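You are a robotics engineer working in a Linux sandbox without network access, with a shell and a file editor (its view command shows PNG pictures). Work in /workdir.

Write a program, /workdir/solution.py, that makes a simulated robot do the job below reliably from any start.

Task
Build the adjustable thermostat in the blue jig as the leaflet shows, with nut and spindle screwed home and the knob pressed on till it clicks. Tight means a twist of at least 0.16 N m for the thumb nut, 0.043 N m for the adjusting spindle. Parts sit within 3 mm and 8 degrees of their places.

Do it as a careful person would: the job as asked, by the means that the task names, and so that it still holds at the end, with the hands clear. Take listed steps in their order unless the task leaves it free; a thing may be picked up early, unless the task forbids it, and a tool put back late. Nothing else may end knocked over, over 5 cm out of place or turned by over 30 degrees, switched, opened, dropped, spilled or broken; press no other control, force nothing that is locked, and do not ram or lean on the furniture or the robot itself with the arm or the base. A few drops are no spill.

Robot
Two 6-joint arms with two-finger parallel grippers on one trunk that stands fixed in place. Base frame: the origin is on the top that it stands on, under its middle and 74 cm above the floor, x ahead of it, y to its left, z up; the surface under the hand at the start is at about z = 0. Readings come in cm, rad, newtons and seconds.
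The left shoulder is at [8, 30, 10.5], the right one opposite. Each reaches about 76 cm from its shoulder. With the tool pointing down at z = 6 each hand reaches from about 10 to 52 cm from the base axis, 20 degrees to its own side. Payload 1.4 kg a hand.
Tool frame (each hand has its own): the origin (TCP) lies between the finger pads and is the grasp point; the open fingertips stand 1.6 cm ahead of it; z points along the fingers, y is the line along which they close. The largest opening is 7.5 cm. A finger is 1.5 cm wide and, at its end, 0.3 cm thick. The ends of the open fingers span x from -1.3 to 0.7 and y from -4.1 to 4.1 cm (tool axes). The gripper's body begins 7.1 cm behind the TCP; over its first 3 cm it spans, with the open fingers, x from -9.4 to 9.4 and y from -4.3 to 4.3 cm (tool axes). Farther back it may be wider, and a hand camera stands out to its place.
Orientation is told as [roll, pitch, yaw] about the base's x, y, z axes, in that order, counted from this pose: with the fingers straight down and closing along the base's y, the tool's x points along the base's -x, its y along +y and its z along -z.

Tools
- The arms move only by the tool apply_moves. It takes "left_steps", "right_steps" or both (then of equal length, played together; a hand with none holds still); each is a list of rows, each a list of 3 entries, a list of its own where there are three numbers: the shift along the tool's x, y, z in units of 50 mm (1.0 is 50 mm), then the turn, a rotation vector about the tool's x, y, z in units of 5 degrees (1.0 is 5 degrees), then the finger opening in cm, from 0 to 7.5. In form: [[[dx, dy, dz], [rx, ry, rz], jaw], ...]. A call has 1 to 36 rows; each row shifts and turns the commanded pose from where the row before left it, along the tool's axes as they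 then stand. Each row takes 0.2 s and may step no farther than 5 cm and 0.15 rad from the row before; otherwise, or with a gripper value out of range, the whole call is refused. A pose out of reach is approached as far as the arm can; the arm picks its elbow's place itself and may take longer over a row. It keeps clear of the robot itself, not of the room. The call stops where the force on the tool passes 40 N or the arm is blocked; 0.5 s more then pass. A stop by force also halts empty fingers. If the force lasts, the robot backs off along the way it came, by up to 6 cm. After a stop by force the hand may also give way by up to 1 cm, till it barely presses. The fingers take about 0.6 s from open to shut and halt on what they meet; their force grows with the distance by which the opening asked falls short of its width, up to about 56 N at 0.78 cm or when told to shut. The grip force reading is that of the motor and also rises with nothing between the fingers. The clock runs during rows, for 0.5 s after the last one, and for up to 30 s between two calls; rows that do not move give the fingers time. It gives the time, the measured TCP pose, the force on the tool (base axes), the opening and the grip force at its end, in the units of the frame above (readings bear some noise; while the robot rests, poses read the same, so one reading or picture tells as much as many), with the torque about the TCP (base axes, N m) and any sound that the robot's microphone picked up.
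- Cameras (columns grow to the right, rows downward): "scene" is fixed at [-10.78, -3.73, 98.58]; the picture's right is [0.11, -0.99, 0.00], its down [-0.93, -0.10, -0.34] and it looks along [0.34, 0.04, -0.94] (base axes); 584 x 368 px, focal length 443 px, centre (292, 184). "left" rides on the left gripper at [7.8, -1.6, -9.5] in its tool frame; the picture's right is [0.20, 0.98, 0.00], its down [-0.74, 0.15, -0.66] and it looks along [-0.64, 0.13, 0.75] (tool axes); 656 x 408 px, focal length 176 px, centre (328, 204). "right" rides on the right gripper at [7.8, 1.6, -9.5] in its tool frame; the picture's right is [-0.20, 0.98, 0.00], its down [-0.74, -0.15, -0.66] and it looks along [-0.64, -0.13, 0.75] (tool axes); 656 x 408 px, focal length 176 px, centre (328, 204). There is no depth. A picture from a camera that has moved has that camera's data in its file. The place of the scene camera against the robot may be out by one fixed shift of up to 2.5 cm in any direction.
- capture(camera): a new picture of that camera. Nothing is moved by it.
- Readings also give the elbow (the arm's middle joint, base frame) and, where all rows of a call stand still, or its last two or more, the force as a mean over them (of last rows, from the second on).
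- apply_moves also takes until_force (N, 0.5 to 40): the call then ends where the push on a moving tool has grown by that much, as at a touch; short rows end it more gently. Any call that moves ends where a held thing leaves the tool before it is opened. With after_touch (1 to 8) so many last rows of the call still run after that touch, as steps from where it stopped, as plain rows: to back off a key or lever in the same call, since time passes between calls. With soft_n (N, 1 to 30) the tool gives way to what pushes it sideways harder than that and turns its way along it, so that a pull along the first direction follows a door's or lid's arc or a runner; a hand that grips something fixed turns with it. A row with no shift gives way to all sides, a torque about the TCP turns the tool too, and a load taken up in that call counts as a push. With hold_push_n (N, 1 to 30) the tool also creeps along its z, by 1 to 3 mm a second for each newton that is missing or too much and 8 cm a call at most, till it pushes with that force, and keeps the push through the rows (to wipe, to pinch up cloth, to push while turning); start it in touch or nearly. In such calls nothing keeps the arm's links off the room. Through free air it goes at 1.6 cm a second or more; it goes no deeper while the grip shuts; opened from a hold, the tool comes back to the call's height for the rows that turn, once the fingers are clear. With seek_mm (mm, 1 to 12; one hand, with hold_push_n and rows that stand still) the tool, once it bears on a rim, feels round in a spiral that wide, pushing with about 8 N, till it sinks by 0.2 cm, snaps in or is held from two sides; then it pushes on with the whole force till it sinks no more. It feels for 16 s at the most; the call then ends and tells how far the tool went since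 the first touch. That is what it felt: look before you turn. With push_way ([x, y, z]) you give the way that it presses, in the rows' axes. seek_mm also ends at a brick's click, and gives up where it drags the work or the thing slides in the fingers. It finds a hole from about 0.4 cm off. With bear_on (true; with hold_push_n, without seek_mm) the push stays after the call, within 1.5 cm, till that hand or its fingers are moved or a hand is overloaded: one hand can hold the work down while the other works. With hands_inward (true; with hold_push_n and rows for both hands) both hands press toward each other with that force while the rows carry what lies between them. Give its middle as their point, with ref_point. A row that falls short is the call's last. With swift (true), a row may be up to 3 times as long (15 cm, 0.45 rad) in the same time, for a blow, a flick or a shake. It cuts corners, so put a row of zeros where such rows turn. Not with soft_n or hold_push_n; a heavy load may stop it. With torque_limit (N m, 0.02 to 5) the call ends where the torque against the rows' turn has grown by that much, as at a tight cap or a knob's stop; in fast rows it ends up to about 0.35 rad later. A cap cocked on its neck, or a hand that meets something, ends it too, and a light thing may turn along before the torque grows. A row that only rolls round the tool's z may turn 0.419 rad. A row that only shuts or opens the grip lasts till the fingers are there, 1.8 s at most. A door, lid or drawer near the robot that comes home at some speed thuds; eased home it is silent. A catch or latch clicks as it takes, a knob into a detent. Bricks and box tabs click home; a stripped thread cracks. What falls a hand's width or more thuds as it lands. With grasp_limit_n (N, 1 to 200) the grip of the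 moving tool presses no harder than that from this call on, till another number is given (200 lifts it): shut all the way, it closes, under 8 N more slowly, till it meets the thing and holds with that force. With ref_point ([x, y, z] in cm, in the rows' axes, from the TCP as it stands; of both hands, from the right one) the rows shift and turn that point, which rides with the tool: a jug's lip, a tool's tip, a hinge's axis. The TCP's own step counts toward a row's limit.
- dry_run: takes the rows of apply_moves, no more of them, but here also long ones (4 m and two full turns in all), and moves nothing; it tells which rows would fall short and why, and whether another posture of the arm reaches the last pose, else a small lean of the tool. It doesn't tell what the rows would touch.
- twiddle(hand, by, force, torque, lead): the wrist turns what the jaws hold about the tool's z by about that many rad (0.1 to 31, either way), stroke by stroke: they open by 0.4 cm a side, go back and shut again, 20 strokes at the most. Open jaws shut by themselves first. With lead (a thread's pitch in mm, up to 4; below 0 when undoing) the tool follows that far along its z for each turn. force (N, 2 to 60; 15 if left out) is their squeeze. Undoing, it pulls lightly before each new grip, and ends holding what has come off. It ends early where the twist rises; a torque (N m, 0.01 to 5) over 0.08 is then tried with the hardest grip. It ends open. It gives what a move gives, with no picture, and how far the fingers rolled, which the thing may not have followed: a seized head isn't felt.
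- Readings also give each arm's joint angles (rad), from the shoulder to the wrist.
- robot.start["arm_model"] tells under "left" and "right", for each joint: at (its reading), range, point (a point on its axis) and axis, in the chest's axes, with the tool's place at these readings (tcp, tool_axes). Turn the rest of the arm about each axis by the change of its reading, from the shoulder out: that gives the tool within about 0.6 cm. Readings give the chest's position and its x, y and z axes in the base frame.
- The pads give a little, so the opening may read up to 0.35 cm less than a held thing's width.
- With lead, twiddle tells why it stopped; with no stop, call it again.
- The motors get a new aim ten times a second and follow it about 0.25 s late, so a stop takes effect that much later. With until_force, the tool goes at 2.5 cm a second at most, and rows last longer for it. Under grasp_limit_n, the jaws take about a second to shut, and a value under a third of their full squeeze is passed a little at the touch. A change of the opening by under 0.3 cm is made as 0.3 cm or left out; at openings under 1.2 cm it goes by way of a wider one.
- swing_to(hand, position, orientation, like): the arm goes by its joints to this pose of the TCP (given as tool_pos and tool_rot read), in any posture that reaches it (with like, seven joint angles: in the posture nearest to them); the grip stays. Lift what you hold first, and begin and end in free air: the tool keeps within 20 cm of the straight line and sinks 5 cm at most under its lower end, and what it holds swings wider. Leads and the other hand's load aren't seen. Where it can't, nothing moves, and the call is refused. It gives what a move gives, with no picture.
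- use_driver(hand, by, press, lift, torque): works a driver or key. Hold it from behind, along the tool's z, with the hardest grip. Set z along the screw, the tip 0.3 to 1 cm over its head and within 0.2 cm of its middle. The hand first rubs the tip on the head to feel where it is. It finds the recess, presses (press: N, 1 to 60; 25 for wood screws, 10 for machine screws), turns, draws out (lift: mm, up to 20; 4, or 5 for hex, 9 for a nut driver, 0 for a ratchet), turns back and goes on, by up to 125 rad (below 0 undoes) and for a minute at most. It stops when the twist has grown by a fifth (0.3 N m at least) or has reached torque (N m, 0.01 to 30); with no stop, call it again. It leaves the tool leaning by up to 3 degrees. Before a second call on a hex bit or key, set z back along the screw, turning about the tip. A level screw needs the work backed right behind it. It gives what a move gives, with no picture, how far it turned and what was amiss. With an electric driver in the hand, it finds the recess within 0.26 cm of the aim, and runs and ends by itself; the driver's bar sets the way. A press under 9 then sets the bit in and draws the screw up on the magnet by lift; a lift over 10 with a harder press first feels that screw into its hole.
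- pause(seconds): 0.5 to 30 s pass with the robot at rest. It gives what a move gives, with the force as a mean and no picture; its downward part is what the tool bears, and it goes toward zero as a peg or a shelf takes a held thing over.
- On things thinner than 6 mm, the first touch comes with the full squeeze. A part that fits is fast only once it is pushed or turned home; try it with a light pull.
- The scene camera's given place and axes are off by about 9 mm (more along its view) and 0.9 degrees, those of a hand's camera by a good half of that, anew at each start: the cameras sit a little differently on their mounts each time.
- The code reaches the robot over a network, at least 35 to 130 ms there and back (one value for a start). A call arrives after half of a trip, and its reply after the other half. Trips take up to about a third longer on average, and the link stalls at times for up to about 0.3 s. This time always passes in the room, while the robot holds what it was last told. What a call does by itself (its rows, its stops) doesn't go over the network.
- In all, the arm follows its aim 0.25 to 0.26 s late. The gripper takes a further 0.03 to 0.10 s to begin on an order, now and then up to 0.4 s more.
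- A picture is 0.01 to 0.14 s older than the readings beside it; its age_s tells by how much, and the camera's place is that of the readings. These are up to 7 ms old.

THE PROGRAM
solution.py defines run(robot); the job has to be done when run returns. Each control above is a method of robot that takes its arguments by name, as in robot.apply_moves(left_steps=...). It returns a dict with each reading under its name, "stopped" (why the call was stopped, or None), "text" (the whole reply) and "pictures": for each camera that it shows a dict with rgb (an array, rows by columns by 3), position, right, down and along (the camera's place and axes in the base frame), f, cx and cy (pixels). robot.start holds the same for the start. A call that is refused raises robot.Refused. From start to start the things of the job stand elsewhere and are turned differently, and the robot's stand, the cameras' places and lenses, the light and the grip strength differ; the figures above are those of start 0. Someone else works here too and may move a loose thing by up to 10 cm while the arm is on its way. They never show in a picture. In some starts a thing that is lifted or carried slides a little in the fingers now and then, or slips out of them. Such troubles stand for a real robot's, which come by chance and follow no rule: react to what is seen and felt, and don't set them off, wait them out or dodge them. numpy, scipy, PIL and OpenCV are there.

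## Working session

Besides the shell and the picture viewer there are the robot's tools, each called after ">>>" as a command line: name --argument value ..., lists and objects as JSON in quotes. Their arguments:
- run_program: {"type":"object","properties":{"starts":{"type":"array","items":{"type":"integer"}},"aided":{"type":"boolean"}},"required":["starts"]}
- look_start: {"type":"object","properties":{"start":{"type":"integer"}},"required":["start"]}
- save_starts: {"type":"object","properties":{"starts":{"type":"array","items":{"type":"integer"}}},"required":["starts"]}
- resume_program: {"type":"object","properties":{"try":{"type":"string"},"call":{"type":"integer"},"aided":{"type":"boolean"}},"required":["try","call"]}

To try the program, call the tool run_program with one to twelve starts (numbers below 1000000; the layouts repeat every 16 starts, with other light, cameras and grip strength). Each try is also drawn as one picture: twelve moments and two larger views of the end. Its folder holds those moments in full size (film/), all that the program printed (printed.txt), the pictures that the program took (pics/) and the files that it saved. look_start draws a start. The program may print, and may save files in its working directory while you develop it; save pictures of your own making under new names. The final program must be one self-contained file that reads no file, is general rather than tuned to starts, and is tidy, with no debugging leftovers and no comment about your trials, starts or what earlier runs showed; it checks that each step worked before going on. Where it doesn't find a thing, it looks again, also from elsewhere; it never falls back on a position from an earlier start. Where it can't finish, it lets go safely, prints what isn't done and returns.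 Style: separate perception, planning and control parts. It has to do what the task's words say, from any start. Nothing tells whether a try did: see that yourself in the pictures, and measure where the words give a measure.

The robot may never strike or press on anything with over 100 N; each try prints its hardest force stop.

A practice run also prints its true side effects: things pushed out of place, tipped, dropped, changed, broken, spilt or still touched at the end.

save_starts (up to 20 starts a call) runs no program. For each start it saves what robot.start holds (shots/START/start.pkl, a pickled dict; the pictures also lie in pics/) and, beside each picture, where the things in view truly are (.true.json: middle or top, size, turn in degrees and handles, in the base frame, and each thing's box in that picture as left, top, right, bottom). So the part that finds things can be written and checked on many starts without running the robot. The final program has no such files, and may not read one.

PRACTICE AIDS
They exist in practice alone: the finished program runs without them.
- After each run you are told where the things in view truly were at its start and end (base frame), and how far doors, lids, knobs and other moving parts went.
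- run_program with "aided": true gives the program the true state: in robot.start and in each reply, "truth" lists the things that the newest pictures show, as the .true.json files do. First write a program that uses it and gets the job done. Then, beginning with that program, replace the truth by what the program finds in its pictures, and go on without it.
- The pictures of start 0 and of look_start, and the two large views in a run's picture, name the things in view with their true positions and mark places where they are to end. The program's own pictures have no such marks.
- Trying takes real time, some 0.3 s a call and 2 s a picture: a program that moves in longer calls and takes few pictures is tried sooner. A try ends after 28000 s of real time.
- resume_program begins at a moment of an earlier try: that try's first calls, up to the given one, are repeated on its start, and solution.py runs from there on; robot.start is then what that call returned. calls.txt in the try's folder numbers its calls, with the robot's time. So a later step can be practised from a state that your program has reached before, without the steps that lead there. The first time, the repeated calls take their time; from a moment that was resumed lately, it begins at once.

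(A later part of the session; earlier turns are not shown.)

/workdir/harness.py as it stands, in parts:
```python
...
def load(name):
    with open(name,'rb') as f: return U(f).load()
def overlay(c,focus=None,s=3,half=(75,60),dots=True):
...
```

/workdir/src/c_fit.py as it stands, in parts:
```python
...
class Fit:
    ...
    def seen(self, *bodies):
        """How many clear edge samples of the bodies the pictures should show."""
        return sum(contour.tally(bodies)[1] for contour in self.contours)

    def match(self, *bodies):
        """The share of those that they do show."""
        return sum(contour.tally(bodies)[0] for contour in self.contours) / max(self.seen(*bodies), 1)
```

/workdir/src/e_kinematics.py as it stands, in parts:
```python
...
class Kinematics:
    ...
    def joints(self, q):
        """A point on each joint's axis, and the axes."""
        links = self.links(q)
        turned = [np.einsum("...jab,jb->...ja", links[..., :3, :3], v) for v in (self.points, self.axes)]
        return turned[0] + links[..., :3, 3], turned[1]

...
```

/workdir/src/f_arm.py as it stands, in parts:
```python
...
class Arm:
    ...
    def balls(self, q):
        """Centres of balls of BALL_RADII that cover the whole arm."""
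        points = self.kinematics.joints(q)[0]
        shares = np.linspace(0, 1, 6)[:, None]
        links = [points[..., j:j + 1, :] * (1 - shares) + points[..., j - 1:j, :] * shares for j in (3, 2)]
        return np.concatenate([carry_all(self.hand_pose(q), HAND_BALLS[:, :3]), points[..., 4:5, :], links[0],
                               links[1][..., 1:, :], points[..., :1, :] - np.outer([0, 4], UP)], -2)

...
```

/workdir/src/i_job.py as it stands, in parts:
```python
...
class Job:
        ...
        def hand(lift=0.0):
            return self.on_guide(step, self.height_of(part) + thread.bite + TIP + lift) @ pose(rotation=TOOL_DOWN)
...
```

```bash
cd /workdir && for s in 3 4 12 13; do echo "=== $s"; grep -n "TEXT.*short" runs/026_start$s/log.txt | cut -c1-330 | head -5; n=$(grep -n "TEXT.*short" runs/026_start$s/log.txt | head -1 | cut -d: -f1); sed -n "$((n-3)),$((n+5))p" runs/026_start$s/log.txt | cut -c1-260; done
```

```text
=== 3
131:[265 387s] TEXT apply_moves None ['right hand out of reach, approached as far as the arm can: row 6 (row 6: the arm would meet the other arm; short by 0.5 cm and 0.0 rad)', "right joints allow a turn about the tool's z of: [0.873, 0.0]"] ['right hand out of reach, approached as far as the arm can', "right joints allow a turn
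[259 382s]   look33 brack=0.92/331 jig=0.91/652 HELD[-1 -1 -1|1/1] l[0.0 0.0 -0.1|0 -0 0] r[-0.2 -0.2 -0.2|2 -1 0] part [0.0 0.3 -2.4|2 -4 -1] sig [0.1 0.2 0.1|4 2 3]
[262 384s]   settle True 2 [-1.2 -0.1 -3.3|-0 -0 -0] -> [-0.5 0.3 -1.7|2 3 7]
[264 386s]   settle True 2 [-2.0 0.1 -5.9|2 3 7] -> [-0.1 -0.5 -0.7|14 7 -7]
[265 387s] TEXT apply_moves None ['right hand out of reach, approached as far as the arm can: row 6 (row 6: the arm would meet the other arm; short by 0.5 cm and 0.0 rad)', "right joints allow a turn about the tool's z of: [0.873, 0.0]"] ['right hand out of re
[268 390s]   look34 brack=0.96/520 jig=0.95/662 l[0.1 0.0 -0.2|1 -0 0] r[0.2 0.1 -0.3|5 3 -2] part [-0.5 0.3 -0.1|5 -0 3] sig [0.1 0.1 0.1|3 2 2]
[268 390s] SEATED bracket match 0.96/520 [-0.5 0.3 -0.0|0 0 0] h 0.00 tilt 0.3 T[22.5, 6.0, 4.0] -90/0 z[1.9, 6.1]
[268 390s] DONE bracket T[22.5, 6.0, 4.0] -90/0 z[1.9, 6.1] T[22.5, 6.0, 4.0] -90/0 z[1.9, 6.1]
[268 390s] CHECKPOINT 1 call 268
[268 394s] route right 0 4.1s [ 42.9 -30.   27.3]
=== 4
319:[909 843s] TEXT apply_moves None ['left hand out of reach, approached as far as the arm can: row 1 (row 1: the arm would meet the other arm; short by 0.5 cm and 0.017 rad)', "left joints allow a turn about the tool's z of: [1.396, 0.0]"] ['left hand out of reach, approached as far as the arm can', "left joints allow a turn a
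[902 826s]   look99 coppe=0.72/327 jig=0.96/556 HELD[1 -2 0|2/2] l[0.4 0.3 -0.1|-2 0 -1] r[0.0 -0.0 0.1|-0 -0 -0] part [-0.0 0.0 0.0|-2 -0 0] sig [0.1 0.1 0.2|8 3 2]
[905 830s]   settle True 3 [0.2 -0.8 -0.0|11 -31 -13] -> [-0.2 -0.2 0.0|15 -27 -22]
[907 831s]   look100 coppe=0.74/331 jig=0.95/553 HELD[1 -3 -1|2/2] l[-0.2 -0.5 0.1|1 0 2] r[-0.0 0.0 -0.0|0 -0 -0] part [-0.0 0.0 0.0|1 -0 0] sig [0.1 0.1 0.2|8 3 2]
[909 843s] TEXT apply_moves None ['left hand out of reach, approached as far as the arm can: row 1 (row 1: the arm would meet the other arm; short by 0.5 cm and 0.017 rad)', "left joints allow a turn about the tool's z of: [1.396, 0.0]"] ['left hand out of rea
[910 848s] RECOVER the left arm fell short T[22.5, 12.7, 4.5] -90/3 z[4.2, 4.9]
[910 848s] CHECKPOINT r910 call 910
[911 851s]   settle True 1 [0.1 -0.1 -3.5|-0 -0 -0] -> [-0.1 -0.3 0.5|9 11 -0]
[913 854s]   settle True 2 [0.1 -0.4 -3.9|9 11 -0] -> [-0.2 -0.4 0.4|11 27 -16]
[915 857s] route left 1 0.2s [13.2 14.7  4.7]
=== 12
748:[1939 1594s] TEXT apply_moves None ['left hand out of reach, approached as far as the arm can: row 5 (row 5: the arm would meet the other arm; short by 0.4 cm and 0.017 rad)', "left joints allow a turn about the tool's z of: [2.269, -2.094]"] ['left hand out of reach, approached as far as the arm can', "left joints allow a t
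756:[1949 1603s] TEXT apply_moves None ['left hand out of reach, approached as far as the arm can: row 6 (row 6: the arm would meet the other arm; short by 0.5 cm and 0.0 rad)', "left joints allow a turn about the tool's z of: [0.0, -2.094]"] ['left hand out of reach, approached as far as the arm can', "left joints allow a turn 
[1934 1587s] route right 1 0.1s [31.5  1.6  4.3]
[1934 1587s] viewpoint right 0.6s [22.62  7.85  6.55] [  2.81 -15.44   4.18]
[1938 1593s]   look227 nut=0.63/148 jig=0.86/565 HELD[-2 2 1|1/3] l[-0.4 0.2 -0.2|-5 2 -2] r[-0.3 -0.2 -0.3|1 -1 -0] part [-0.3 -0.2 -0.9|-5 66 0] sig [0.2 0.1 0.2|16 13 18]
[1939 1594s] TEXT apply_moves None ['left hand out of reach, approached as far as the arm can: row 5 (row 5: the arm would meet the other arm; short by 0.4 cm and 0.017 rad)', "left joints allow a turn about the tool's z of: [2.269, -2.094]"] ['left hand out o
[1940 1595s] RECOVER the left arm fell short T[22.7, 7.8, 7.7] -134/4 z[7.0, 8.3]
[1940 1595s] CHECKPOINT r1940 call 1940
[1941 1595s]   settle True 1 [0.2 0.0 -3.5|-0 -0 -0] -> [0.3 -0.2 -0.6|-0 10 -3]
[1943 1597s]   settle True 2 [0.5 -0.2 -5.1|-0 10 -3] -> [0.4 0.1 -0.7|-4 27 1]
[1945 1598s] objection 24 left hand would fall short: row 8, 10, 11, 13, 15, 16, 18, 20, 21, 23, 24 (row 8: the arm would meet the other arm; short by 0.7 cm and 0.0 rad; another posture of the arm reaches the last pose)
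=== 13
801:[1143 926s] TEXT apply_moves None ['right hand out of reach, approached as far as the arm can: row 1 (row 1: the arm would meet the other arm; short by 1.1 cm and 0.035 rad)', "right joints allow a turn about the tool's z of: [2.443, -1.571]"] ['right hand out of reach, approached as far as the arm can', "right joints allow 
804:[1149 929s] TEXT apply_moves None ['right hand out of reach, approached as far as the arm can: row 1 (row 1: the arm would meet the other arm; short by 0.6 cm and 0.017 rad)', "right joints allow a turn about the tool's z of: [2.443, -1.571]"] ['right hand out of reach, approached as far as the arm can', "right joints allow 
[1137 923s] CHECKPOINT r1137 call 1137
[1139 924s]   settle True 2 [0.6 -1.7 -3.0|-0 -0 -0] -> [0.1 -0.1 -1.8|8 1 8]
[1141 925s]   settle False 2 [0.8 -2.3 -5.6|8 1 8] -> [-0.5 -0.7 -1.2|9 11 -8]
[1143 926s] TEXT apply_moves None ['right hand out of reach, approached as far as the arm can: row 1 (row 1: the arm would meet the other arm; short by 1.1 cm and 0.035 rad)', "right joints allow a turn about the tool's z of: [2.443, -1.571]"] ['right hand out
[1145 927s]   settle True 1 [0.5 -1.7 -3.0|-0 -0 -0] -> [0.0 -0.3 -0.6|2 6 -3]
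[1147 928s]   settle True 2 [0.7 -2.4 -4.5|2 6 -3] -> [0.2 -0.3 -0.8|4 20 11]
[1149 929s] TEXT apply_moves None ['right hand out of reach, approached as far as the arm can: row 1 (row 1: the arm would meet the other arm; short by 0.6 cm and 0.017 rad)', "right joints allow a turn about the tool's z of: [2.443, -1.571]"] ['right hand out
[1151 930s] route right 1 0.1s [ 43.1 -30.3  28.3]
[1154 933s] route left 1 0.1s [42.9 29.7 28.6]
```

```bash
cd /workdir && ls runs/026_start10 runs/026_start6 runs/026_start7; sed -n 119,124p runs/026_start10/calls.txt | cut -c1-400; cat > t16.py <<'E'
import sys,glob
from harness import *
class R: calls=0
for s in sys.argv[1:]:
    for f in sorted(glob.glob(f'runs/{s}/ck_r*.pkl'),key=lambda f:int(f.split('_r')[-1][:-4])):
        job,calls,truth=load(f)
        print(f,*[f'{a.side[0]} {a.q} {a.hand.place} wr {a.kinematics.joints(a.q)[0][4]}' for a in job.rig.arms],sep='\n    ')
E
./py t16.py 026_start10 026_start6 | head -40
```

```text
runs/026_start10:
calls.txt
dbg
film
film.png
log.txt
pics
printed.txt
scenery.pkl
solution.py

runs/026_start6:
calls.txt
ck_0.pkl
ck_1.pkl
ck_10.pkl
ck_2.pkl
ck_3.pkl
ck_4.pkl
ck_5.pkl
ck_6.pkl
ck_7.pkl
ck_8.pkl
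ck_9.pkl
ck_r1442.pkl
ck_r1765.pkl
ck_r2029.pkl
ck_r2293.pkl
ck_r2547.pkl
ck_r2831.pkl
dbg
film
film.png
log.txt
pics
printed.txt
scenery.pkl
solution.py
stills.pkl

runs/026_start7:
calls.txt
ck_0.pkl
ck_1.pkl
ck_10.pkl
ck_2.pkl
ck_3.pkl
ck_4.pkl
ck_5.pkl
ck_6.pkl
ck_7.pkl
ck_8.pkl
ck_9.pkl
ck_r1667.pkl
ck_r1954.pkl
ck_r2262.pkl
ck_r2570.pkl
ck_r2870.pkl
ck_r3164.pkl
ck_r328.pkl
dbg
film
film.png
log.txt
pics
printed.txt
scenery.pkl
solution.py
stills.pkl
119 205.9 s dry_run
120 206.3 s dry_run
121 213.9 s apply_moves
122 214.8 s swing_to
123 215.1 s dry_run
124 215.8 s dry_run
runs/026_start6/ck_r1442.pkl
    l [ 0.78  0.65  1.29  1.03  1.4  -0.53] [35.86 -0.02  3.52] wr [40.13 -3.86 21.58]
    r [-0.   -0.51  2.19  0.07  1.57 -0.  ] [ 42.3  -30.14  27.78] wr [ 28.07 -30.08  39.46]
runs/026_start6/ck_r1765.pkl
    l [-0.01 -0.51  2.2   0.06  1.56 -0.  ] [42.39 30.27 27.07] wr [28.   30.16 39.3 ]
    r [-0.3   0.56  1.42  1.02  1.3  -0.07] [ 44.68 -37.74   4.9 ] wr [ 49.75 -43.61  21.98]
runs/026_start6/ck_r2029.pkl
    l [ 1.12 -0.09  2.13  0.21  1.51 -1.7 ] [27.74 -6.89 15.11] wr [20.06  0.86 29.48]
    r [-0.   -0.5   2.21  0.06  1.57 -0.  ] [ 42.46 -30.04  26.66] wr [ 28.49 -30.01  38.64]
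runs/026_start6/ck_r2293.pkl
    l [ 0.   -0.49  2.2   0.06  1.57  0.  ] [42.72 30.15 26.04] wr [28.68 29.99 38.66]
    r [-0.38  0.14  1.92  0.52  1.79  0.76] [ 42.16 -44.91   7.84] wr [ 40.75 -43.77  26.15]
runs/026_start6/ck_r2547.pkl
    l [ 2.26 -0.47  2.3   1.24  1.31  0.52] [-6.44 24.45 10.07] wr [-6.54 14.74 26.3 ]
    r [-0.   -0.51  2.21  0.06  1.57 -0.  ] [ 42.23 -30.03  27.22] wr [ 28.03 -30.02  38.97]
runs/026_start6/ck_r2831.pkl
    l [-0.   -0.49  2.2   0.06  1.57  0.  ] [42.69 30.21 26.31] wr [28.59 30.04 38.87]
    r [-0.94 -0.65  1.88  3.16  1.41  2.2 ] [  1.79 -14.74  35.91] wr [  6.79 -31.09  39.23]
```

```bash
cd /workdir && cat > t17.py <<'E'
import sys,glob
from harness import *
for f in ('026_start4/ck_r910','026_start12/ck_r1940','026_start13/ck_r1137','026_start3/ck_1'):
    job,calls,truth=load(f'runs/{f}.pkl'); l,r=job.rig.arms
    a,b=l.balls(l.q),r.balls(r.q); d=np.linalg.norm(a[:,None]-b[None],axis=-1)-BALL_RADII[:,None]-BALL_RADII
    k=np.argsort(d.ravel())[:4]; print(f,[(tuple(int(x) for x in np.unravel_index(i,d.shape)),round(d.ravel()[i],1)) for i in k],l.hand.place,r.hand.place)
print(l.kinematics.points,l.kinematics.at,l.kinematics.wrist, l.kinematics.tool)
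E
./py t17.py; grep -n "left the tool" runs/026*/log.txt runs/022*/log.txt runs/02[013]*/log.txt| cut -c1-400; grep -n "RECOVER" runs/026*/log.txt | cut -c1-170
```

```text
026_start4/ck_r910 [((9, 8), np.float64(1.3)), ((9, 5), np.float64(1.6)), ((9, 6), np.float64(2.0)), ((9, 3), np.float64(2.0))] [22.46 12.96  6.05] [30.66  2.12  6.98]
026_start12/ck_r1940 [((9, 10), np.float64(1.8)), ((3, 3), np.float64(2.3)), ((9, 11), np.float64(3.1)), ((9, 9), np.float64(3.2))] [22.82  7.6   9.12] [31.54  1.48  4.3 ]
026_start13/ck_r1137 [((14, 9), np.float64(2.1)), ((13, 9), np.float64(2.8)), ((16, 9), np.float64(3.4)), ((15, 9), np.float64(3.6))] [34.3  13.9   4.47] [22.89  4.38  9.94]
026_start3/ck_1 [((12, 9), np.float64(-0.2)), ((11, 9), np.float64(1.0)), ((13, 9), np.float64(1.3)), ((4, 4), np.float64(2.1))] [35.5   6.15  7.05] [22.83  8.42  9.67]
[[ 5.99 30.    6.41]
 [ 7.95 29.58 10.5 ]
 [18.88 27.27 34.42]
 [43.36 22.09 37.59]
 [47.17 21.29 30.16]
 [43.28 22.12 26.66]] [0.21 0.44 1.25 1.46 1.57 0.2 ] [43.3  22.11 30.19] [[-1.    0.01 -0.01 38.78]
 [ 0.01  1.    0.   22.16]
 [ 0.01  0.   -1.   13.6 ]
 [ 0.    0.    0.    1.  ]]
runs/026_start12/log.txt:640:[1671 1377s] TEXT apply_moves stopped in row 6 (left hand): the held thing left the tool; the commanded pose is now the measured one ["left joints allow a turn about the tool's z of: [1.047, -3.142]", 'stopped in row 6 (left hand): the held thing left the tool; the commanded pose is now the measured one'] ["left joints allow a turn about the tool's z of", 'stopped in r
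runs/026_start12/log.txt:641:[1672 1377s] RECOVER the left arm was stopped: stopped in row 6 (left hand): the held thing left the tool; the commanded pose is now the measured one T[29.5, 21.1, 0.6] -82/168 z[-0.5, 1.7]
runs/026_start11/log.txt:579:[1464 1319s] RECOVER the washer is not on its seat T[27.5, -1.9, 4.9] -130/1 z[4.8, 5.0]
runs/026_start11/log.txt:833:[1725 1553s] RECOVER there is no clear way for the left arm T[27.5, -1.9, 4.9] -130/1 z[4.8, 5.0]
runs/026_start11/log.txt:839:[1725 1572s] RECOVER there is no clear way for the left arm T[27.5, -1.9, 4.9] -130/1 z[4.8, 5.0]
runs/026_start11/log.txt:846:[1726 1597s] RECOVER there is no clear way for the left arm T[27.5, -1.9, 4.9] -130/1 z[4.8, 5.0]
runs/026_start11/log.txt:852:[1726 1612s] RECOVER there is no clear way for the left arm T[27.5, -1.9, 4.9] -130/1 z[4.8, 5.0]
runs/026_start11/log.txt:859:[1727 1634s] RECOVER there is no clear way for the left arm T[27.5, -1.9, 4.9] -130/1 z[4.8, 5.0]
runs/026_start12/log.txt:259:[637 640s] RECOVER the spacer is not where it was T[28.2, -14.4, 1.9] -59/0 z[1.6, 2.2]
runs/026_start12/log.txt:641:[1672 1377s] RECOVER the left arm was stopped: stopped in row 6 (left hand): the held thing left the tool; the commanded pose is now the meas
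runs/026_start12/log.txt:749:[1940 1595s] RECOVER the left arm fell short T[22.7, 7.8, 7.7] -134/4 z[7.0, 8.3]
runs/026_start13/log.txt:797:[1137 923s] RECOVER there is no clear way for the right arm T[22.6, 4.0, 3.2] 99/0 z[2.6, 3.9]
runs/026_start13/log.txt:996:[1442 1225s] RECOVER the pin is nowhere to be seen T[22.6, 4.0, 3.2] 99/0 z[2.6, 3.9]
runs/026_start13/log.txt:1186:[1743 1504s] RECOVER the pin is nowhere to be seen unseen
runs/026_start13/log.txt:1419:[2073 1790s] RECOVER the pin is nowhere to be seen unseen
runs/026_start13/log.txt:1643:[2403 2087s] RECOVER the pin is nowhere to be seen unseen
runs/026_start13/log.txt:1901:[2819 2460s] RECOVER the pin is nowhere to be seen T[22.6, 4.0, 3.2] 99/0 z[2.6, 3.9]
runs/026_start14/log.txt:603:[1586 1554s] RECOVER the washer is not on its seat T[27.6, 3.1, 4.9] 160/0 z[4.8, 5.0]
runs/026_start14/log.txt:799:[1874 1797s] RECOVER the washer is nowhere to be seen T[27.6, 3.1, 4.9] 160/0 z[4.8, 5.0]
runs/026_start14/log.txt:962:[2144 2055s] RECOVER the washer is nowhere to be seen unseen
runs/026_start14/log.txt:1138:[2408 2315s] RECOVER the washer is nowhere to be seen unseen
runs/026_start14/log.txt:1278:[2639 2531s] RECOVER the washer is nowhere to be seen T[27.6, 3.1, 4.9] 160/0 z[4.8, 5.0]
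runs/026_start14/log.txt:1429:[2880 2764s] RECOVER the washer is nowhere to be seen T[27.6, 3.1, 4.9] 160/0 z[4.8, 5.0]
runs/026_start3/log.txt:351:[890 905s] RECOVER the spacer is not where it was T[24.1, -13.8, 1.9] -78/0 z[1.6, 2.2]
runs/026_start4/log.txt:320:[910 848s] RECOVER the left arm fell short T[22.5, 12.7, 4.5] -90/3 z[4.2, 4.9]
runs/026_start4/log.txt:411:[1010 962s] RECOVER no grip takes the copper to its seat T[13.3, 14.3, 0.2] -89/0 z[0.0, 0.4]
runs/026_start4/log.txt:481:[1053 1019s] RECOVER no grip takes the copper to its seat T[13.3, 14.3, 0.2] -89/0 z[0.0, 0.4]
runs/026_start4/log.txt:520:[1087 1067s] RECOVER there is no clear way for the left arm T[13.3, 14.3, 0.2] -89/0 z[0.0, 0.4]
runs/026_start4/log.txt:526:[1087 1082s] RECOVER there is no clear way for the left arm T[13.3, 14.3, 0.2] -89/0 z[0.0, 0.4]
runs/026_start4/log.txt:532:[1087 1094s] RECOVER there is no clear way for the left arm T[13.3, 14.3, 0.2] -89/0 z[0.0, 0.4]
runs/026_start5/log.txt:495:[1319 1175s] RECOVER the washer is not where it was T[36.8, -20.0, 1.7] -127/0 z[1.6, 1.8]
runs/026_start5/log.txt:566:[1466 1317s] RECOVER the washer is not on its seat T[27.4, 3.1, 4.9] 5/0 z[4.8, 5.0]
runs/026_start5/log.txt:799:[1771 1623s] RECOVER the washer is nowhere to be seen T[27.4, 3.1, 4.9] 5/0 z[4.8, 5.0]
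runs/026_start5/log.txt:974:[2041 1860s] RECOVER the washer is nowhere to be seen unseen
runs/026_start5/log.txt:1131:[2291 2098s] RECOVER the washer is nowhere to be seen T[27.4, 3.1, 4.9] 5/0 z[4.8, 5.0]
runs/026_start5/log.txt:1304:[2568 2366s] RECOVER the washer is nowhere to be seen unseen
runs/026_start6/log.txt:528:[1442 1314s] RECOVER the washer is not on its seat T[27.5, 3.0, 4.9] -152/1 z[4.8, 5.0]
runs/026_start6/log.txt:767:[1765 1643s] RECOVER the washer is nowhere to be seen T[27.5, 3.0, 4.9] -152/1 z[4.8, 5.0]
runs/026_start6/log.txt:927:[2029 1874s] RECOVER the washer is nowhere to be seen T[27.5, 3.0, 4.9] -152/1 z[4.8, 5.0]
runs/026_start6/log.txt:1090:[2293 2128s] RECOVER the washer is nowhere to be seen T[27.5, 3.0, 4.9] -152/1 z[4.8, 5.0]
runs/026_start6/log.txt:1251:[2547 2367s] RECOVER the washer is nowhere to be seen T[27.5, 3.0, 4.9] -152/1 z[4.8, 5.0]
runs/026_start6/log.txt:1455:[2831 2616s] RECOVER there is no clear way for the right arm T[27.5, 3.0, 4.9] -152/1 z[4.8, 5.0]
runs/026_start7/log.txt:138:[328 427s] RECOVER the bracket is not where it was T[15.0, 13.7, 2.1] 6/0 z[0.0, 4.2]
runs/026_start7/log.txt:680:[1667 1515s] RECOVER the washer is not on its seat T[22.5, 3.1, 4.9] -151/0 z[4.8, 5.0]
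runs/026_start7/log.txt:868:[1954 1770s] RECOVER the washer is nowhere to be seen T[22.5, 3.1, 4.9] -151/0 z[4.8, 5.0]
runs/026_start7/log.txt:1066:[2262 2038s] RECOVER the washer is nowhere to be seen T[22.5, 3.1, 4.9] -151/0 z[4.8, 5.0]
runs/026_start7/log.txt:1282:[2570 2318s] RECOVER the washer is nowhere to be seen T[22.5, 3.1, 4.9] -151/0 z[4.8, 5.0]
runs/026_start7/log.txt:1525:[2870 2558s] RECOVER the washer is nowhere to be seen T[22.5, 3.1, 4.9] -151/0 z[4.8, 5.0]
runs/026_start7/log.txt:1721:[3164 2825s] RECOVER the washer is nowhere to be seen T[22.5, 3.1, 4.9] -151/0 z[4.8, 5.0]
runs/026_start8/log.txt:257:[657 709s] RECOVER the pin is not on its seat T[22.5, 3.6, 3.4] 176/64 z[2.8, 3.9]
runs/026_start8/log.txt:440:[939 979s] RECOVER the pin is nowhere to be seen T[22.5, 3.6, 3.4] 176/64 z[2.8, 3.9]
runs/026_start8/log.txt:631:[1247 1258s] RECOVER the pin is nowhere to be seen unseen
runs/026_start8/log.txt:841:[1554 1562s] RECOVER the pin is nowhere to be seen T[22.5, 3.6, 3.4] 176/64 z[2.8, 3.9]
runs/026_start8/log.txt:1051:[1857 1806s] RECOVER the pin is nowhere to be seen unseen
runs/026_start8/log.txt:1274:[2193 2104s] RECOVER the pin is nowhere to be seen unseen
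```

```bash
cd /workdir && cat t15.py; ./py t15.py 'runs/026*' | cut -c1-200 | head -70; ls runs/026*/dbg/*load.pkl | wc -l;  ls runs/026*/dbg/*seat.pkl | wc -l
```

```text
import re,glob,numpy as np,sys
for f in sorted(glob.glob(sys.argv[1]+'/log.txt')):
    prev=None; n=0
    for l in open(f):
        if 'PICKED' in l: n+=1
        m=re.search(r'look(\d+) (\w+)=([\d.]+)/(\d+).*HELD\[(\S+) (\S+) (\S+)\|(\S+)/(\S+)\]',l)
        if 'SEATED' in l or 'RECOVER' in l: prev=None
        if not m: continue
        v=np.array(m.groups()[4:],float); cur=(m.group(2),v)
        if abs(v[3]-v[4])>5 or v[3]>8 or (prev and prev[0]==cur[0] and abs(v[2]-prev[1][2])>2.5):
            print(f[5:16],m.group(1),m.group(2),m.group(3),m.group(4),v, prev and prev[1])
        prev=cur
    print(f,n,'picks')
runs/026_start10/log.txt 0 picks
026_start11 133 brass 0.67 331 [ 1.  3. -2. 10.  2.] [-0.  3. -2.  2.  2.]
runs/026_start11/log.txt 11 picks
026_start12 39 bimet 0.94 138 [-2.  1. -1. 18. 17.] None
026_start12 205 bridg 0.77 247 [ -1.   3.  -6. 168.  14.] None
026_start12 206 bridg 0.71 386 [ -0.   2.  -6. 176.   3.] [ -1.   3.  -6. 168.  14.]
026_start12 207 bridg 0.68 365 [ -1.   2.  -5. 174.   0.] [ -0.   2.  -6. 176.   3.]
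026_start12 208 bridg 0.72 357 [ -1.   2.  -6. 173.   1.] [ -1.   2.  -5. 174.   0.]
026_start12 209 bridg 0.67 319 [ -1.   2.  -6. 174.   1.] [ -1.   2.  -6. 173.   1.]
runs/026_start12/log.txt 14 picks
runs/026_start13/log.txt 3 picks
runs/026_start14/log.txt 11 picks
026_start2/ 95 space 0.72 134 [-5. -1.  3.  2.  4.] [-6.  0. -0.  0.  1.]
026_start2/ 101 space 0.76 62 [-7. -0. -1.  2.  2.] [-5. -1.  2.  2.  2.]
026_start2/ 188 nut 0.57 134 [-6.  2. -0.  1.  8.] [-6.  3. -2.  1.  2.]
026_start2/ 189 nut 0.64 130 [-6.  2. -0.  1.  7.] [-6.  2. -0.  1.  8.]
026_start2/ 190 nut 0.64 130 [-7.  2. -1.  7.  1.] [-6.  2. -0.  1.  7.]
026_start2/ 192 nut 0.52 122 [-7. -0.  0.  7.  1.] [-7.  3. -1.  7.  2.]
026_start2/ 193 nut 0.57 119 [-7. -0.  0.  7.  1.] [-7. -0.  0.  7.  1.]
runs/026_start2/log.txt 13 picks
runs/026_start3/log.txt 12 picks
runs/026_start4/log.txt 6 picks
runs/026_start5/log.txt 11 picks
runs/026_start6/log.txt 11 picks
026_start7/ 172 bridg 0.78 395 [-6. -3. -1.  6.  0.] [-6. -3. -0.  1.  6.]
026_start7/ 173 bridg 0.78 377 [-7. -3. -1.  6.  0.] [-6. -3. -1.  6.  0.]
026_start7/ 174 bridg 0.78 388 [-6. -2. -1.  6.  0.] [-7. -3. -1.  6.  0.]
026_start7/ 175 bridg 0.78 394 [-6. -3. -1.  6.  0.] [-6. -2. -1.  6.  0.]
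runs/026_start7/log.txt 11 picks
026_start8/ 29 brack 0.78 427 [ 3.  0. -1.  1.  7.] [0. 0. 0. 0. 0.]
026_start8/ 30 brack 0.78 384 [ 2.  0. -2.  7.  1.] [ 3.  0. -1.  1.  7.]
026_start8/ 31 brack 0.83 384 [ 3. -0. -2.  7.  1.] [ 2.  0. -2.  7.  1.]
026_start8/ 32 brack 0.78 377 [ 2.  0. -2.  7.  1.] [ 3. -0. -2.  7.  1.]
026_start8/ 33 brack 0.79 379 [ 3.  0. -2.  7.  1.] [ 2.  0. -2.  7.  1.]
026_start8/ 48 bimet 0.45 304 [ 2. 11. -4. 14. 14.] [-1. 18. -0.  0.  0.]
026_start8/ 49 bimet 0.56 300 [ 1.  6. -0.  1.  2.] [ 2. 11. -4. 14. 14.]
runs/026_start8/log.txt 3 picks
112
102
```

```bash
cd /workdir && grep -n "look2[3-9] \|look3[0-4] " runs/026_start8/log.txt | cut -c1-220;  grep -n "look16[6-9] \|look17[0-6] " runs/026_start7/log.txt | cut -c1-220
```

```text
100:[176 299s]   look23 jig=0.99/124 board=0.94/274 r[-0.0 0.7 0.7|1 1 2]
106:[251 329s]   look24 brack=0.86/190 r[-0.2 -1.1 0.3|4 3 0] part [-0.4 -0.4 -0.0|0 -0 -0] sig [0.6 0.7 0.1|3 3 4]
108:[254 331s]   look25 brack=0.73/223 r[-0.1 0.0 -0.1|2 -1 0] part [0.0 -0.0 -0.0|-0 1 0] sig [0.6 0.6 0.1|3 3 4]
110:[256 333s]   look26 brack=0.67/208 r[-0.3 0.2 0.1|0 -0 -2] part [-0.0 -0.0 -0.0|0 1 -0] sig [0.6 0.6 0.1|3 2 3]
112:[258 335s]   look27 brack=0.67/207 r[-0.2 -0.1 0.1|0 -1 0] part [-0.0 0.0 0.0|0 -1 -0] sig [0.6 0.6 0.1|3 2 3]
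114:[260 337s]   look28 brack=0.70/194 HELD[0 0 0|0/0] r[-0.3 -0.5 -0.0|-0 -0 2] part [-0.2 0.3 -0.1|2 4 1] sig [0.1 0.2 0.2|6 5 5]
121:[276 358s]   look29 brack=0.78/427 jig=0.98/467 HELD[3 0 -1|1/7] l[0.0 0.5 -0.9|-6 3 1] r[-1.3 0.9 0.3|11 -5 2] part [0.1 0.7 1.7|133 -6 -5] sig [0.1 0.2 0.2|6 4 5]
123:[286 369s]   look30 brack=0.78/384 jig=0.94/548 HELD[2 0 -2|7/1] l[-0.4 -0.1 -0.3|0 -0 1] r[-0.9 0.4 0.0|5 -1 -2] part [0.0 -0.0 0.0|3 -0 1] sig [0.1 0.2 0.2|4 3 4]
125:[293 375s]   look31 brack=0.83/384 jig=0.91/551 HELD[3 -0 -2|7/1] l[-0.0 0.0 -0.2|1 0 -1] r[0.1 -0.2 -0.1|1 -2 -0] part [0.0 -0.0 -0.0|1 0 0] sig [0.1 0.2 0.2|4 3 3]
127:[297 380s]   look32 brack=0.78/377 jig=0.94/551 HELD[2 0 -2|7/1] l[-0.0 0.0 -0.0|0 0 -0] r[-0.4 0.0 0.1|1 2 1] part [0.0 -0.0 0.0|1 -0 1] sig [0.1 0.2 0.2|3 3 3]
129:[300 382s]   look33 brack=0.79/379 jig=0.91/546 HELD[3 0 -2|7/1] l[-0.0 0.0 -0.0|0 0 -0] r[-0.0 0.1 0.1|-0 -1 -0] part [0.0 -0.0 0.0|1 -0 0] sig [0.1 0.2 0.2|3 2 3]
131:[306 388s]   look34 brack=0.83/371 jig=0.92/663 HELD[4 0 -1|7/2] l[0.0 0.0 -0.0|0 0 -0] r[1.3 0.7 -0.3|2 -0 3] part [0.1 -0.2 0.1|9 -4 -4] sig [0.1 0.2 0.2|6 5 5]
601:[1492 1339s]   look166 bridg=0.72/316 jig=0.86/114 l[-0.5 -0.5 0.2|3 -1 -1] part [0.0 -0.5 -0.0|-0 -0 -0] sig [0.5 0.6 0.0|2 1 2]
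603:[1494 1341s]   look167 bridg=0.71/318 jig=0.88/100 l[-1.3 -0.6 -0.0|-1 -1 3] part [0.0 -0.0 -0.0|-0 -0 -0] sig [0.5 0.6 0.0|2 1 2]
605:[1498 1343s]   look168 bridg=0.72/266 jig=0.88/72 l[-0.6 -0.1 0.3|1 -2 0] part [0.0 0.0 0.0|-0 0 0] sig [0.5 0.6 0.0|2 1 2]
607:[1500 1345s]   look169 bridg=0.79/334 jig=0.84/58 l[0.4 0.1 -0.1|-0 1 -1] part [0.0 -0.0 0.0|-0 0 -0] sig [0.5 0.6 0.0|2 1 2]
609:[1502 1347s]   look170 bridg=0.82/274 jig=0.80/61 HELD[-3 -5 -0|0/0] l[0.0 -0.0 0.0|-0 0 -0] part [0.1 -0.3 0.3|1 4 7] sig [0.2 0.1 0.4|18 6 3]
617:[1515 1365s]   look171 bridg=0.76/363 jig=0.87/627 HELD[-6 -3 -0|1/6] l[-1.0 -0.8 -0.0|-5 -2 1] r[-1.4 -0.2 -1.1|4 3 -2] part [-0.4 0.3 0.8|105 -6 -3] sig [0.1 0.1 0.2|5 3 3]
619:[1523 1372s]   look172 bridg=0.78/395 jig=0.85/592 HELD[-6 -3 -1|6/0] l[-0.6 0.4 -0.0|-3 -0 0] r[0.0 -0.0 -0.2|-1 -0 1] part [0.1 -0.0 -0.0|1 0 -1] sig [0.1 0.1 0.2|4 2 2]
621:[1529 1377s]   look173 bridg=0.78/377 jig=0.86/594 HELD[-7 -3 -1|6/0] l[-0.0 0.6 0.0|-1 -0 -0] r[-0.0 0.1 -0.1|-1 -0 -1] part [0.0 0.0 -0.0|0 -0 -0] sig [0.1 0.1 0.2|4 2 2]
623:[1536 1382s]   look174 bridg=0.78/388 jig=0.86/613 HELD[-6 -2 -1|6/0] l[-0.3 -0.9 0.1|-1 -1 2] r[-0.0 -0.0 -0.1|0 0 -0] part [0.0 -0.0 0.0|1 0 -0] sig [0.1 0.1 0.2|4 2 2]
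625:[1539 1385s]   look175 bridg=0.78/394 jig=0.85/593 HELD[-6 -3 -1|6/0] l[-0.2 0.5 0.0|-1 -2 -1] r[0.0 0.0 -0.0|-0 -0 -0] part [0.0 -0.0 0.0|0 0 -0] sig [0.1 0.1 0.2|3 2 2]
627:[1544 1389s]   look176 bridg=0.81/352 jig=0.86/600 HELD[-6 -3 -0|6/1] l[0.1 0.4 0.1|-1 0 -2] r[0.0 -0.0 -0.1|-0 -0 -0] part [-0.1 0.0 -0.1|-5 3 0] sig [0.1 0.1 0.2|6 4 3]
```

```bash
cd /workdir && grep -n "washe=" runs/026_start5/log.txt | tail -8 | cut -c1-150; grep -n "washe=" runs/026_start7/log.txt | tail -4 | cut -c1-150;grep -n "washe=" runs/026_start3/log.txt | tail -3 | cut -c1-150; grep -n "pin=" runs/026_start13/log.txt | tail -12 | cut -c1-150; grep -h SEATED runs/026*/log.txt | awk '{print $4,$6}' | sort | awk '{a[$1]=a[$1]" "$2} END{for(k in a)print k,a[k]}'
```

```text
535:[1404 1232s]   look164 washe=0.95/58 jig=1.00/98 r[-0.1 -0.1 0.1|-1 1 -1] part [0.0 -0.0 0.0|-0 0 0] sig [0.7 0.5 0.1|4 4 0]
537:[1406 1234s]   look165 washe=0.82/55 jig=1.00/97 HELD[6 -1 1|0/0] r[-0.1 0.3 -0.0|0 0 -0] part [-2.1 -0.6 -0.7|2 -2 -0] sig [0.4 0.2 0.5|28 26 15]
545:[1421 1264s]   look166 washe=0.79/78 jig=0.90/570 HELD[8 -0 0|0/0] l[-1.5 -0.4 -0.9|-5 2 -1] r[-0.4 0.3 0.0|1 -3 -0] part [-0.7 -0.2 0.7|-1 -0 0] 
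547:[1428 1273s]   look167 washe=0.72/47 jig=0.94/530 HELD[9 -1 -0|1/1] l[0.1 0.1 0.1|0 -0 0] r[-0.7 0.0 -0.1|3 -2 -1] part [-0.0 -0.0 0.1|-1 1 0] sig
549:[1431 1277s]   look168 washe=0.76/38 jig=0.92/523 HELD[9 -1 0|1/1] l[0.0 0.0 0.0|-0 -0 0] r[0.1 0.1 0.0|-1 -0 2] part [-0.0 -0.0 0.0|-1 1 0] sig [
551:[1436 1282s]   look169 washe=0.76/17 jig=0.95/484 HELD[9 -1 -0|2/1] l[-0.0 0.0 0.0|-0 0 0] r[-0.4 -0.1 0.1|-0 0 -2] part [-0.0 -0.0 0.0|-1 0 0] si
553:[1441 1292s]   look170 washe=0.86/14 jig=0.95/482 HELD[8 -1 -0|2/2] l[0.0 0.0 0.0|0 -0 0] r[0.2 0.2 -0.0|1 -1 -1] part [-0.0 -0.0 -0.0|-1 -1 0] si
563:[1462 1314s]   look173 washe=1.00/2 jig=0.90/273 l[-0.3 -0.1 -0.2|-4 3 0] part [0.0 0.0 -0.1|-0 -1 -0] sig [0.2 0.2 0.2|19 19 0]
667:[1644 1493s]   look190 washe=0.71/17 jig=0.93/592 HELD[-7 -3 -0|2/2] l[-0.0 0.0 -0.0|-1 0 0] r[-0.1 -0.0 -0.1|-0 0 1] part [0.1 0.1 0.0|0 1 -0] si
670:[1651 1501s]   look191 washe=1.00/7 jig=0.96/597 l[0.1 0.0 -0.0|-0 -0 -0] r[0.2 -0.4 0.1|6 -1 -1] part [0.0 0.2 0.2|1 -1 0] sig [0.4 0.3 0.3|19 20
674:[1659 1508s]   look192 washe=1.00/4 jig=0.99/185 l[0.7 0.8 -0.7|-2 2 3] part [-0.0 0.2 0.0|-6 -3 -0] sig [0.2 0.1 0.2|17 18 0]
677:[1664 1513s]   look193 washe=1.00/2 jig=0.85/183 l[0.2 -0.3 -0.8|-2 2 1] part [-0.0 -0.0 0.0|-2 -2 0] sig [0.1 0.1 0.2|15 17 0]
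684:[1713 1589s]   look211 washe=0.94/31 jig=0.94/524 HELD[-1 -1 -0|1/2] l[-0.3 0.5 -0.1|-1 -0 -2] r[-0.0 0.0 -0.0|-0 -0 -1] part [0.0 -0.0 0.0|0 1 0]
686:[1718 1603s]   look212 washe=0.82/17 jig=0.96/521 HELD[-1 -1 -1|1/2] l[0.0 0.2 -0.1|-1 1 -1] r[0.0 0.0 -0.1|-1 1 1] part [0.1 -0.0 0.0|0 1 0] sig 
689:[1725 1608s]   look213 washe=0.90/20 jig=0.96/519 l[-0.0 0.4 -0.2|-1 1 -0] r[0.0 -0.1 0.2|-0 -0 -0] part [0.1 -0.0 0.2|1 -2 0] sig [0.4 0.3 0.2|18
187:[497 492s]   look52 pin=0.70/27 jig=0.88/367 r[0.1 0.1 0.0|3 -0 1] part [-0.0 -0.0 0.0|0 -0 0] sig [0.6 0.7 0.1|4 4 0]
189:[502 495s]   look53 pin=0.78/27 jig=0.88/368 r[0.4 -0.0 -0.0|2 1 -2] part [-0.0 -0.0 -0.0|-0 0 0] sig [0.6 0.7 0.1|4 4 0]
192:[504 498s]   look54 pin=0.56/9 jig=0.85/368 HELD[-4 0 0|0/1] r[0.5 -0.2 -0.1|-1 -1 -1] part [-0.3 0.4 0.5|-16 -16 0] sig [0.7 1.3 2.2|88 49 34]
209:[524 527s]   look55 pin=0.61/18 jig=0.95/605 HELD[-3 2 -0|2/1] l[-1.7 0.2 -1.6|2 7 2] r[-0.9 0.1 -0.1|4 1 1] part [0.5 -0.9 -0.0|10 13 -0] sig [0.
211:[528 532s]   look56 pin=0.83/12 jig=0.94/595 HELD[-3 2 0|2/1] l[0.0 -0.0 -0.0|-0 -0 0] r[-0.6 -0.2 -0.3|0 -2 1] part [0.0 -0.1 0.0|-1 2 0] sig [0.
213:[538 544s]   look57 pin=0.67/9 jig=0.94/584 HELD[-3 2 0|2/2] l[-0.1 0.1 0.1|-0 0 -0] r[-0.4 -0.0 0.0|2 1 1] part [-0.0 -0.0 -0.0|-2 1 0] sig [0.2 
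216:[544 552s]   look58 pin=0.79/14 jig=0.93/580 HELD[-3 2 1|2/2] l[-0.0 0.2 -0.0|1 0 0] r[-0.5 -0.1 -0.1|0 -1 0] part [0.3 -0.5 -1.5|-12 7 0] sig [0.
219:[554 565s]   look59 pin=0.71/14 jig=0.92/557 HELD[-4 1 2|2/1] l[-0.1 0.0 -0.0|-0 1 -1] r[-0.0 0.1 0.1|-1 0 1] part [0.4 -0.5 -0.6|-19 -16 -0] sig 
222:[558 570s]   look60 pin=0.64/14 jig=0.94/570 HELD[-4 0 2|2/0] l[-0.1 0.0 -0.0|-0 0 -0] r[-0.5 0.1 -0.1|0 -0 -3] part [-0.1 0.1 -0.0|10 7 0] sig [0
224:[563 576s]   look61 pin=0.67/3 jig=0.93/528 HELD[-3 1 2|2/1] l[0.0 -0.0 -0.0|0 0 0] r[-0.2 -0.2 -0.1|-1 -1 1] part [-0.0 0.0 -0.0|1 -1 -0] sig [0.
226:[566 579s]   look62 pin=1.00/2 jig=0.94/511  l[-0.0 0.0 -0.0|0 0 0] r[-0.3 -0.5 -0.1|0 -0 1] part [0.0 0.0 -0.0|2 3 -0] sig [0.4 0.6 0.5|66 34 57]
229:[574 585s]   look63 pin=0.60/30 jig=0.92/612 l[-0.1 -0.0 0.0|-1 -1 0] r[-0.8 0.6 -0.3|3 -0 0] part [-0.1 0.1 0.1|-3 -4 0] sig [0.3 0.4 0.4|20 19 0
spacer  0.67/102 0.70/105 0.70/126 0.77/115 0.78/100 0.81/109 0.82/120 0.82/131 0.83/77 0.84/102 0.86/111 0.88/96 0.91/107 0.91/107 0.91/123 0.91/97 0.92/95 0.93/104 0.93/91 0.95/85 0.96/117 0.98/108 0.98/114 0.98/83 0.98/96
washer  0.85/13 0.90/20 1.00/11
nut  0.50/179 0.66/178 0.78/129
bimetal  0.76/335 0.82/231 0.82/270 0.83/283 0.85/344 0.87/255 0.88/153 0.88/178 0.88/271 0.93/327 0.95/198
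tube  0.77/120 0.81/139 0.84/116 0.88/128 0.90/117 0.90/125 0.91/106 0.94/96 0.95/137
pin  0.63/35 0.71/31 0.74/35 0.80/40 0.81/36 0.82/39 0.84/37 0.86/35 0.87/39
copper  0.79/344 0.79/460 0.81/243 0.81/354 0.85/335 0.86/436 0.88/409 0.89/307
bridge  0.62/394 0.79/316 0.84/384 0.85/342 0.89/346 0.90/341 0.90/411 0.96/300
bracket  0.91/398 0.91/455 0.93/369 0.93/426 0.95/384 0.96/338 0.96/404 0.96/520 0.97/415 0.98/444 0.99/197
brass  0.79/319 0.80/398 0.81/306 0.82/278 0.86/318 0.87/356 0.88/352 0.91/346
```

```bash
cd /workdir && cat > t18.py <<'E'
import sys,glob
from harness import *
ims=[]
for f in sorted(glob.glob('runs/026*/dbg/*seat.pkl')):
    s,views,part=load(f)
    if part.name!=sys.argv[1]: continue
    fit=s.fit(views); row=[]
    for c in fit.contours:
        row+= [overlay(c,part.middle,6,(22,18),False)]
    own=[np.array([b is part for b in c.bodies])[c.body]&c.usable for c in fit.contours]
    hit=[((np.abs(c.offsets)<.8)&(c.contrast>9))[o] for c,o in zip(fit.contours,own)]
    print(f,[(int(h.sum()),len(h)) for h in hit],fit.match(part),fit.seen(part))
    ims+=row
ims+=[ims[0]*0]*(-len(ims)%6)
cv2.imwrite('v/m.png',np.vstack([np.hstack(ims[k:k+6]) for k in range(0,len(ims),6)]))
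E
./py t18.py washer
```

```text
runs/026_start11/dbg/0173seat.pkl [(9, 61), (61, 78)] 1.0 5
runs/026_start12/dbg/0221seat.pkl [(23, 57), (31, 42)] 1.0 11
runs/026_start14/dbg/0189seat.pkl [(29, 59), (43, 71)] 0.8571428571428571 7
runs/026_start2/dbg/0179seat.pkl [(31, 60), (19, 24)] 0.8461538461538461 13
runs/026_start3/dbg/0213seat.pkl [(34, 60), (34, 44)] 0.9 20
runs/026_start5/dbg/0171seat.pkl [(38, 53), (39, 51)] 0.0 0
runs/026_start6/dbg/0166seat.pkl [(20, 57), (55, 78)] 1.0 7
runs/026_start7/dbg/0191seat.pkl [(32, 59), (41, 60)] 1.0 7
```

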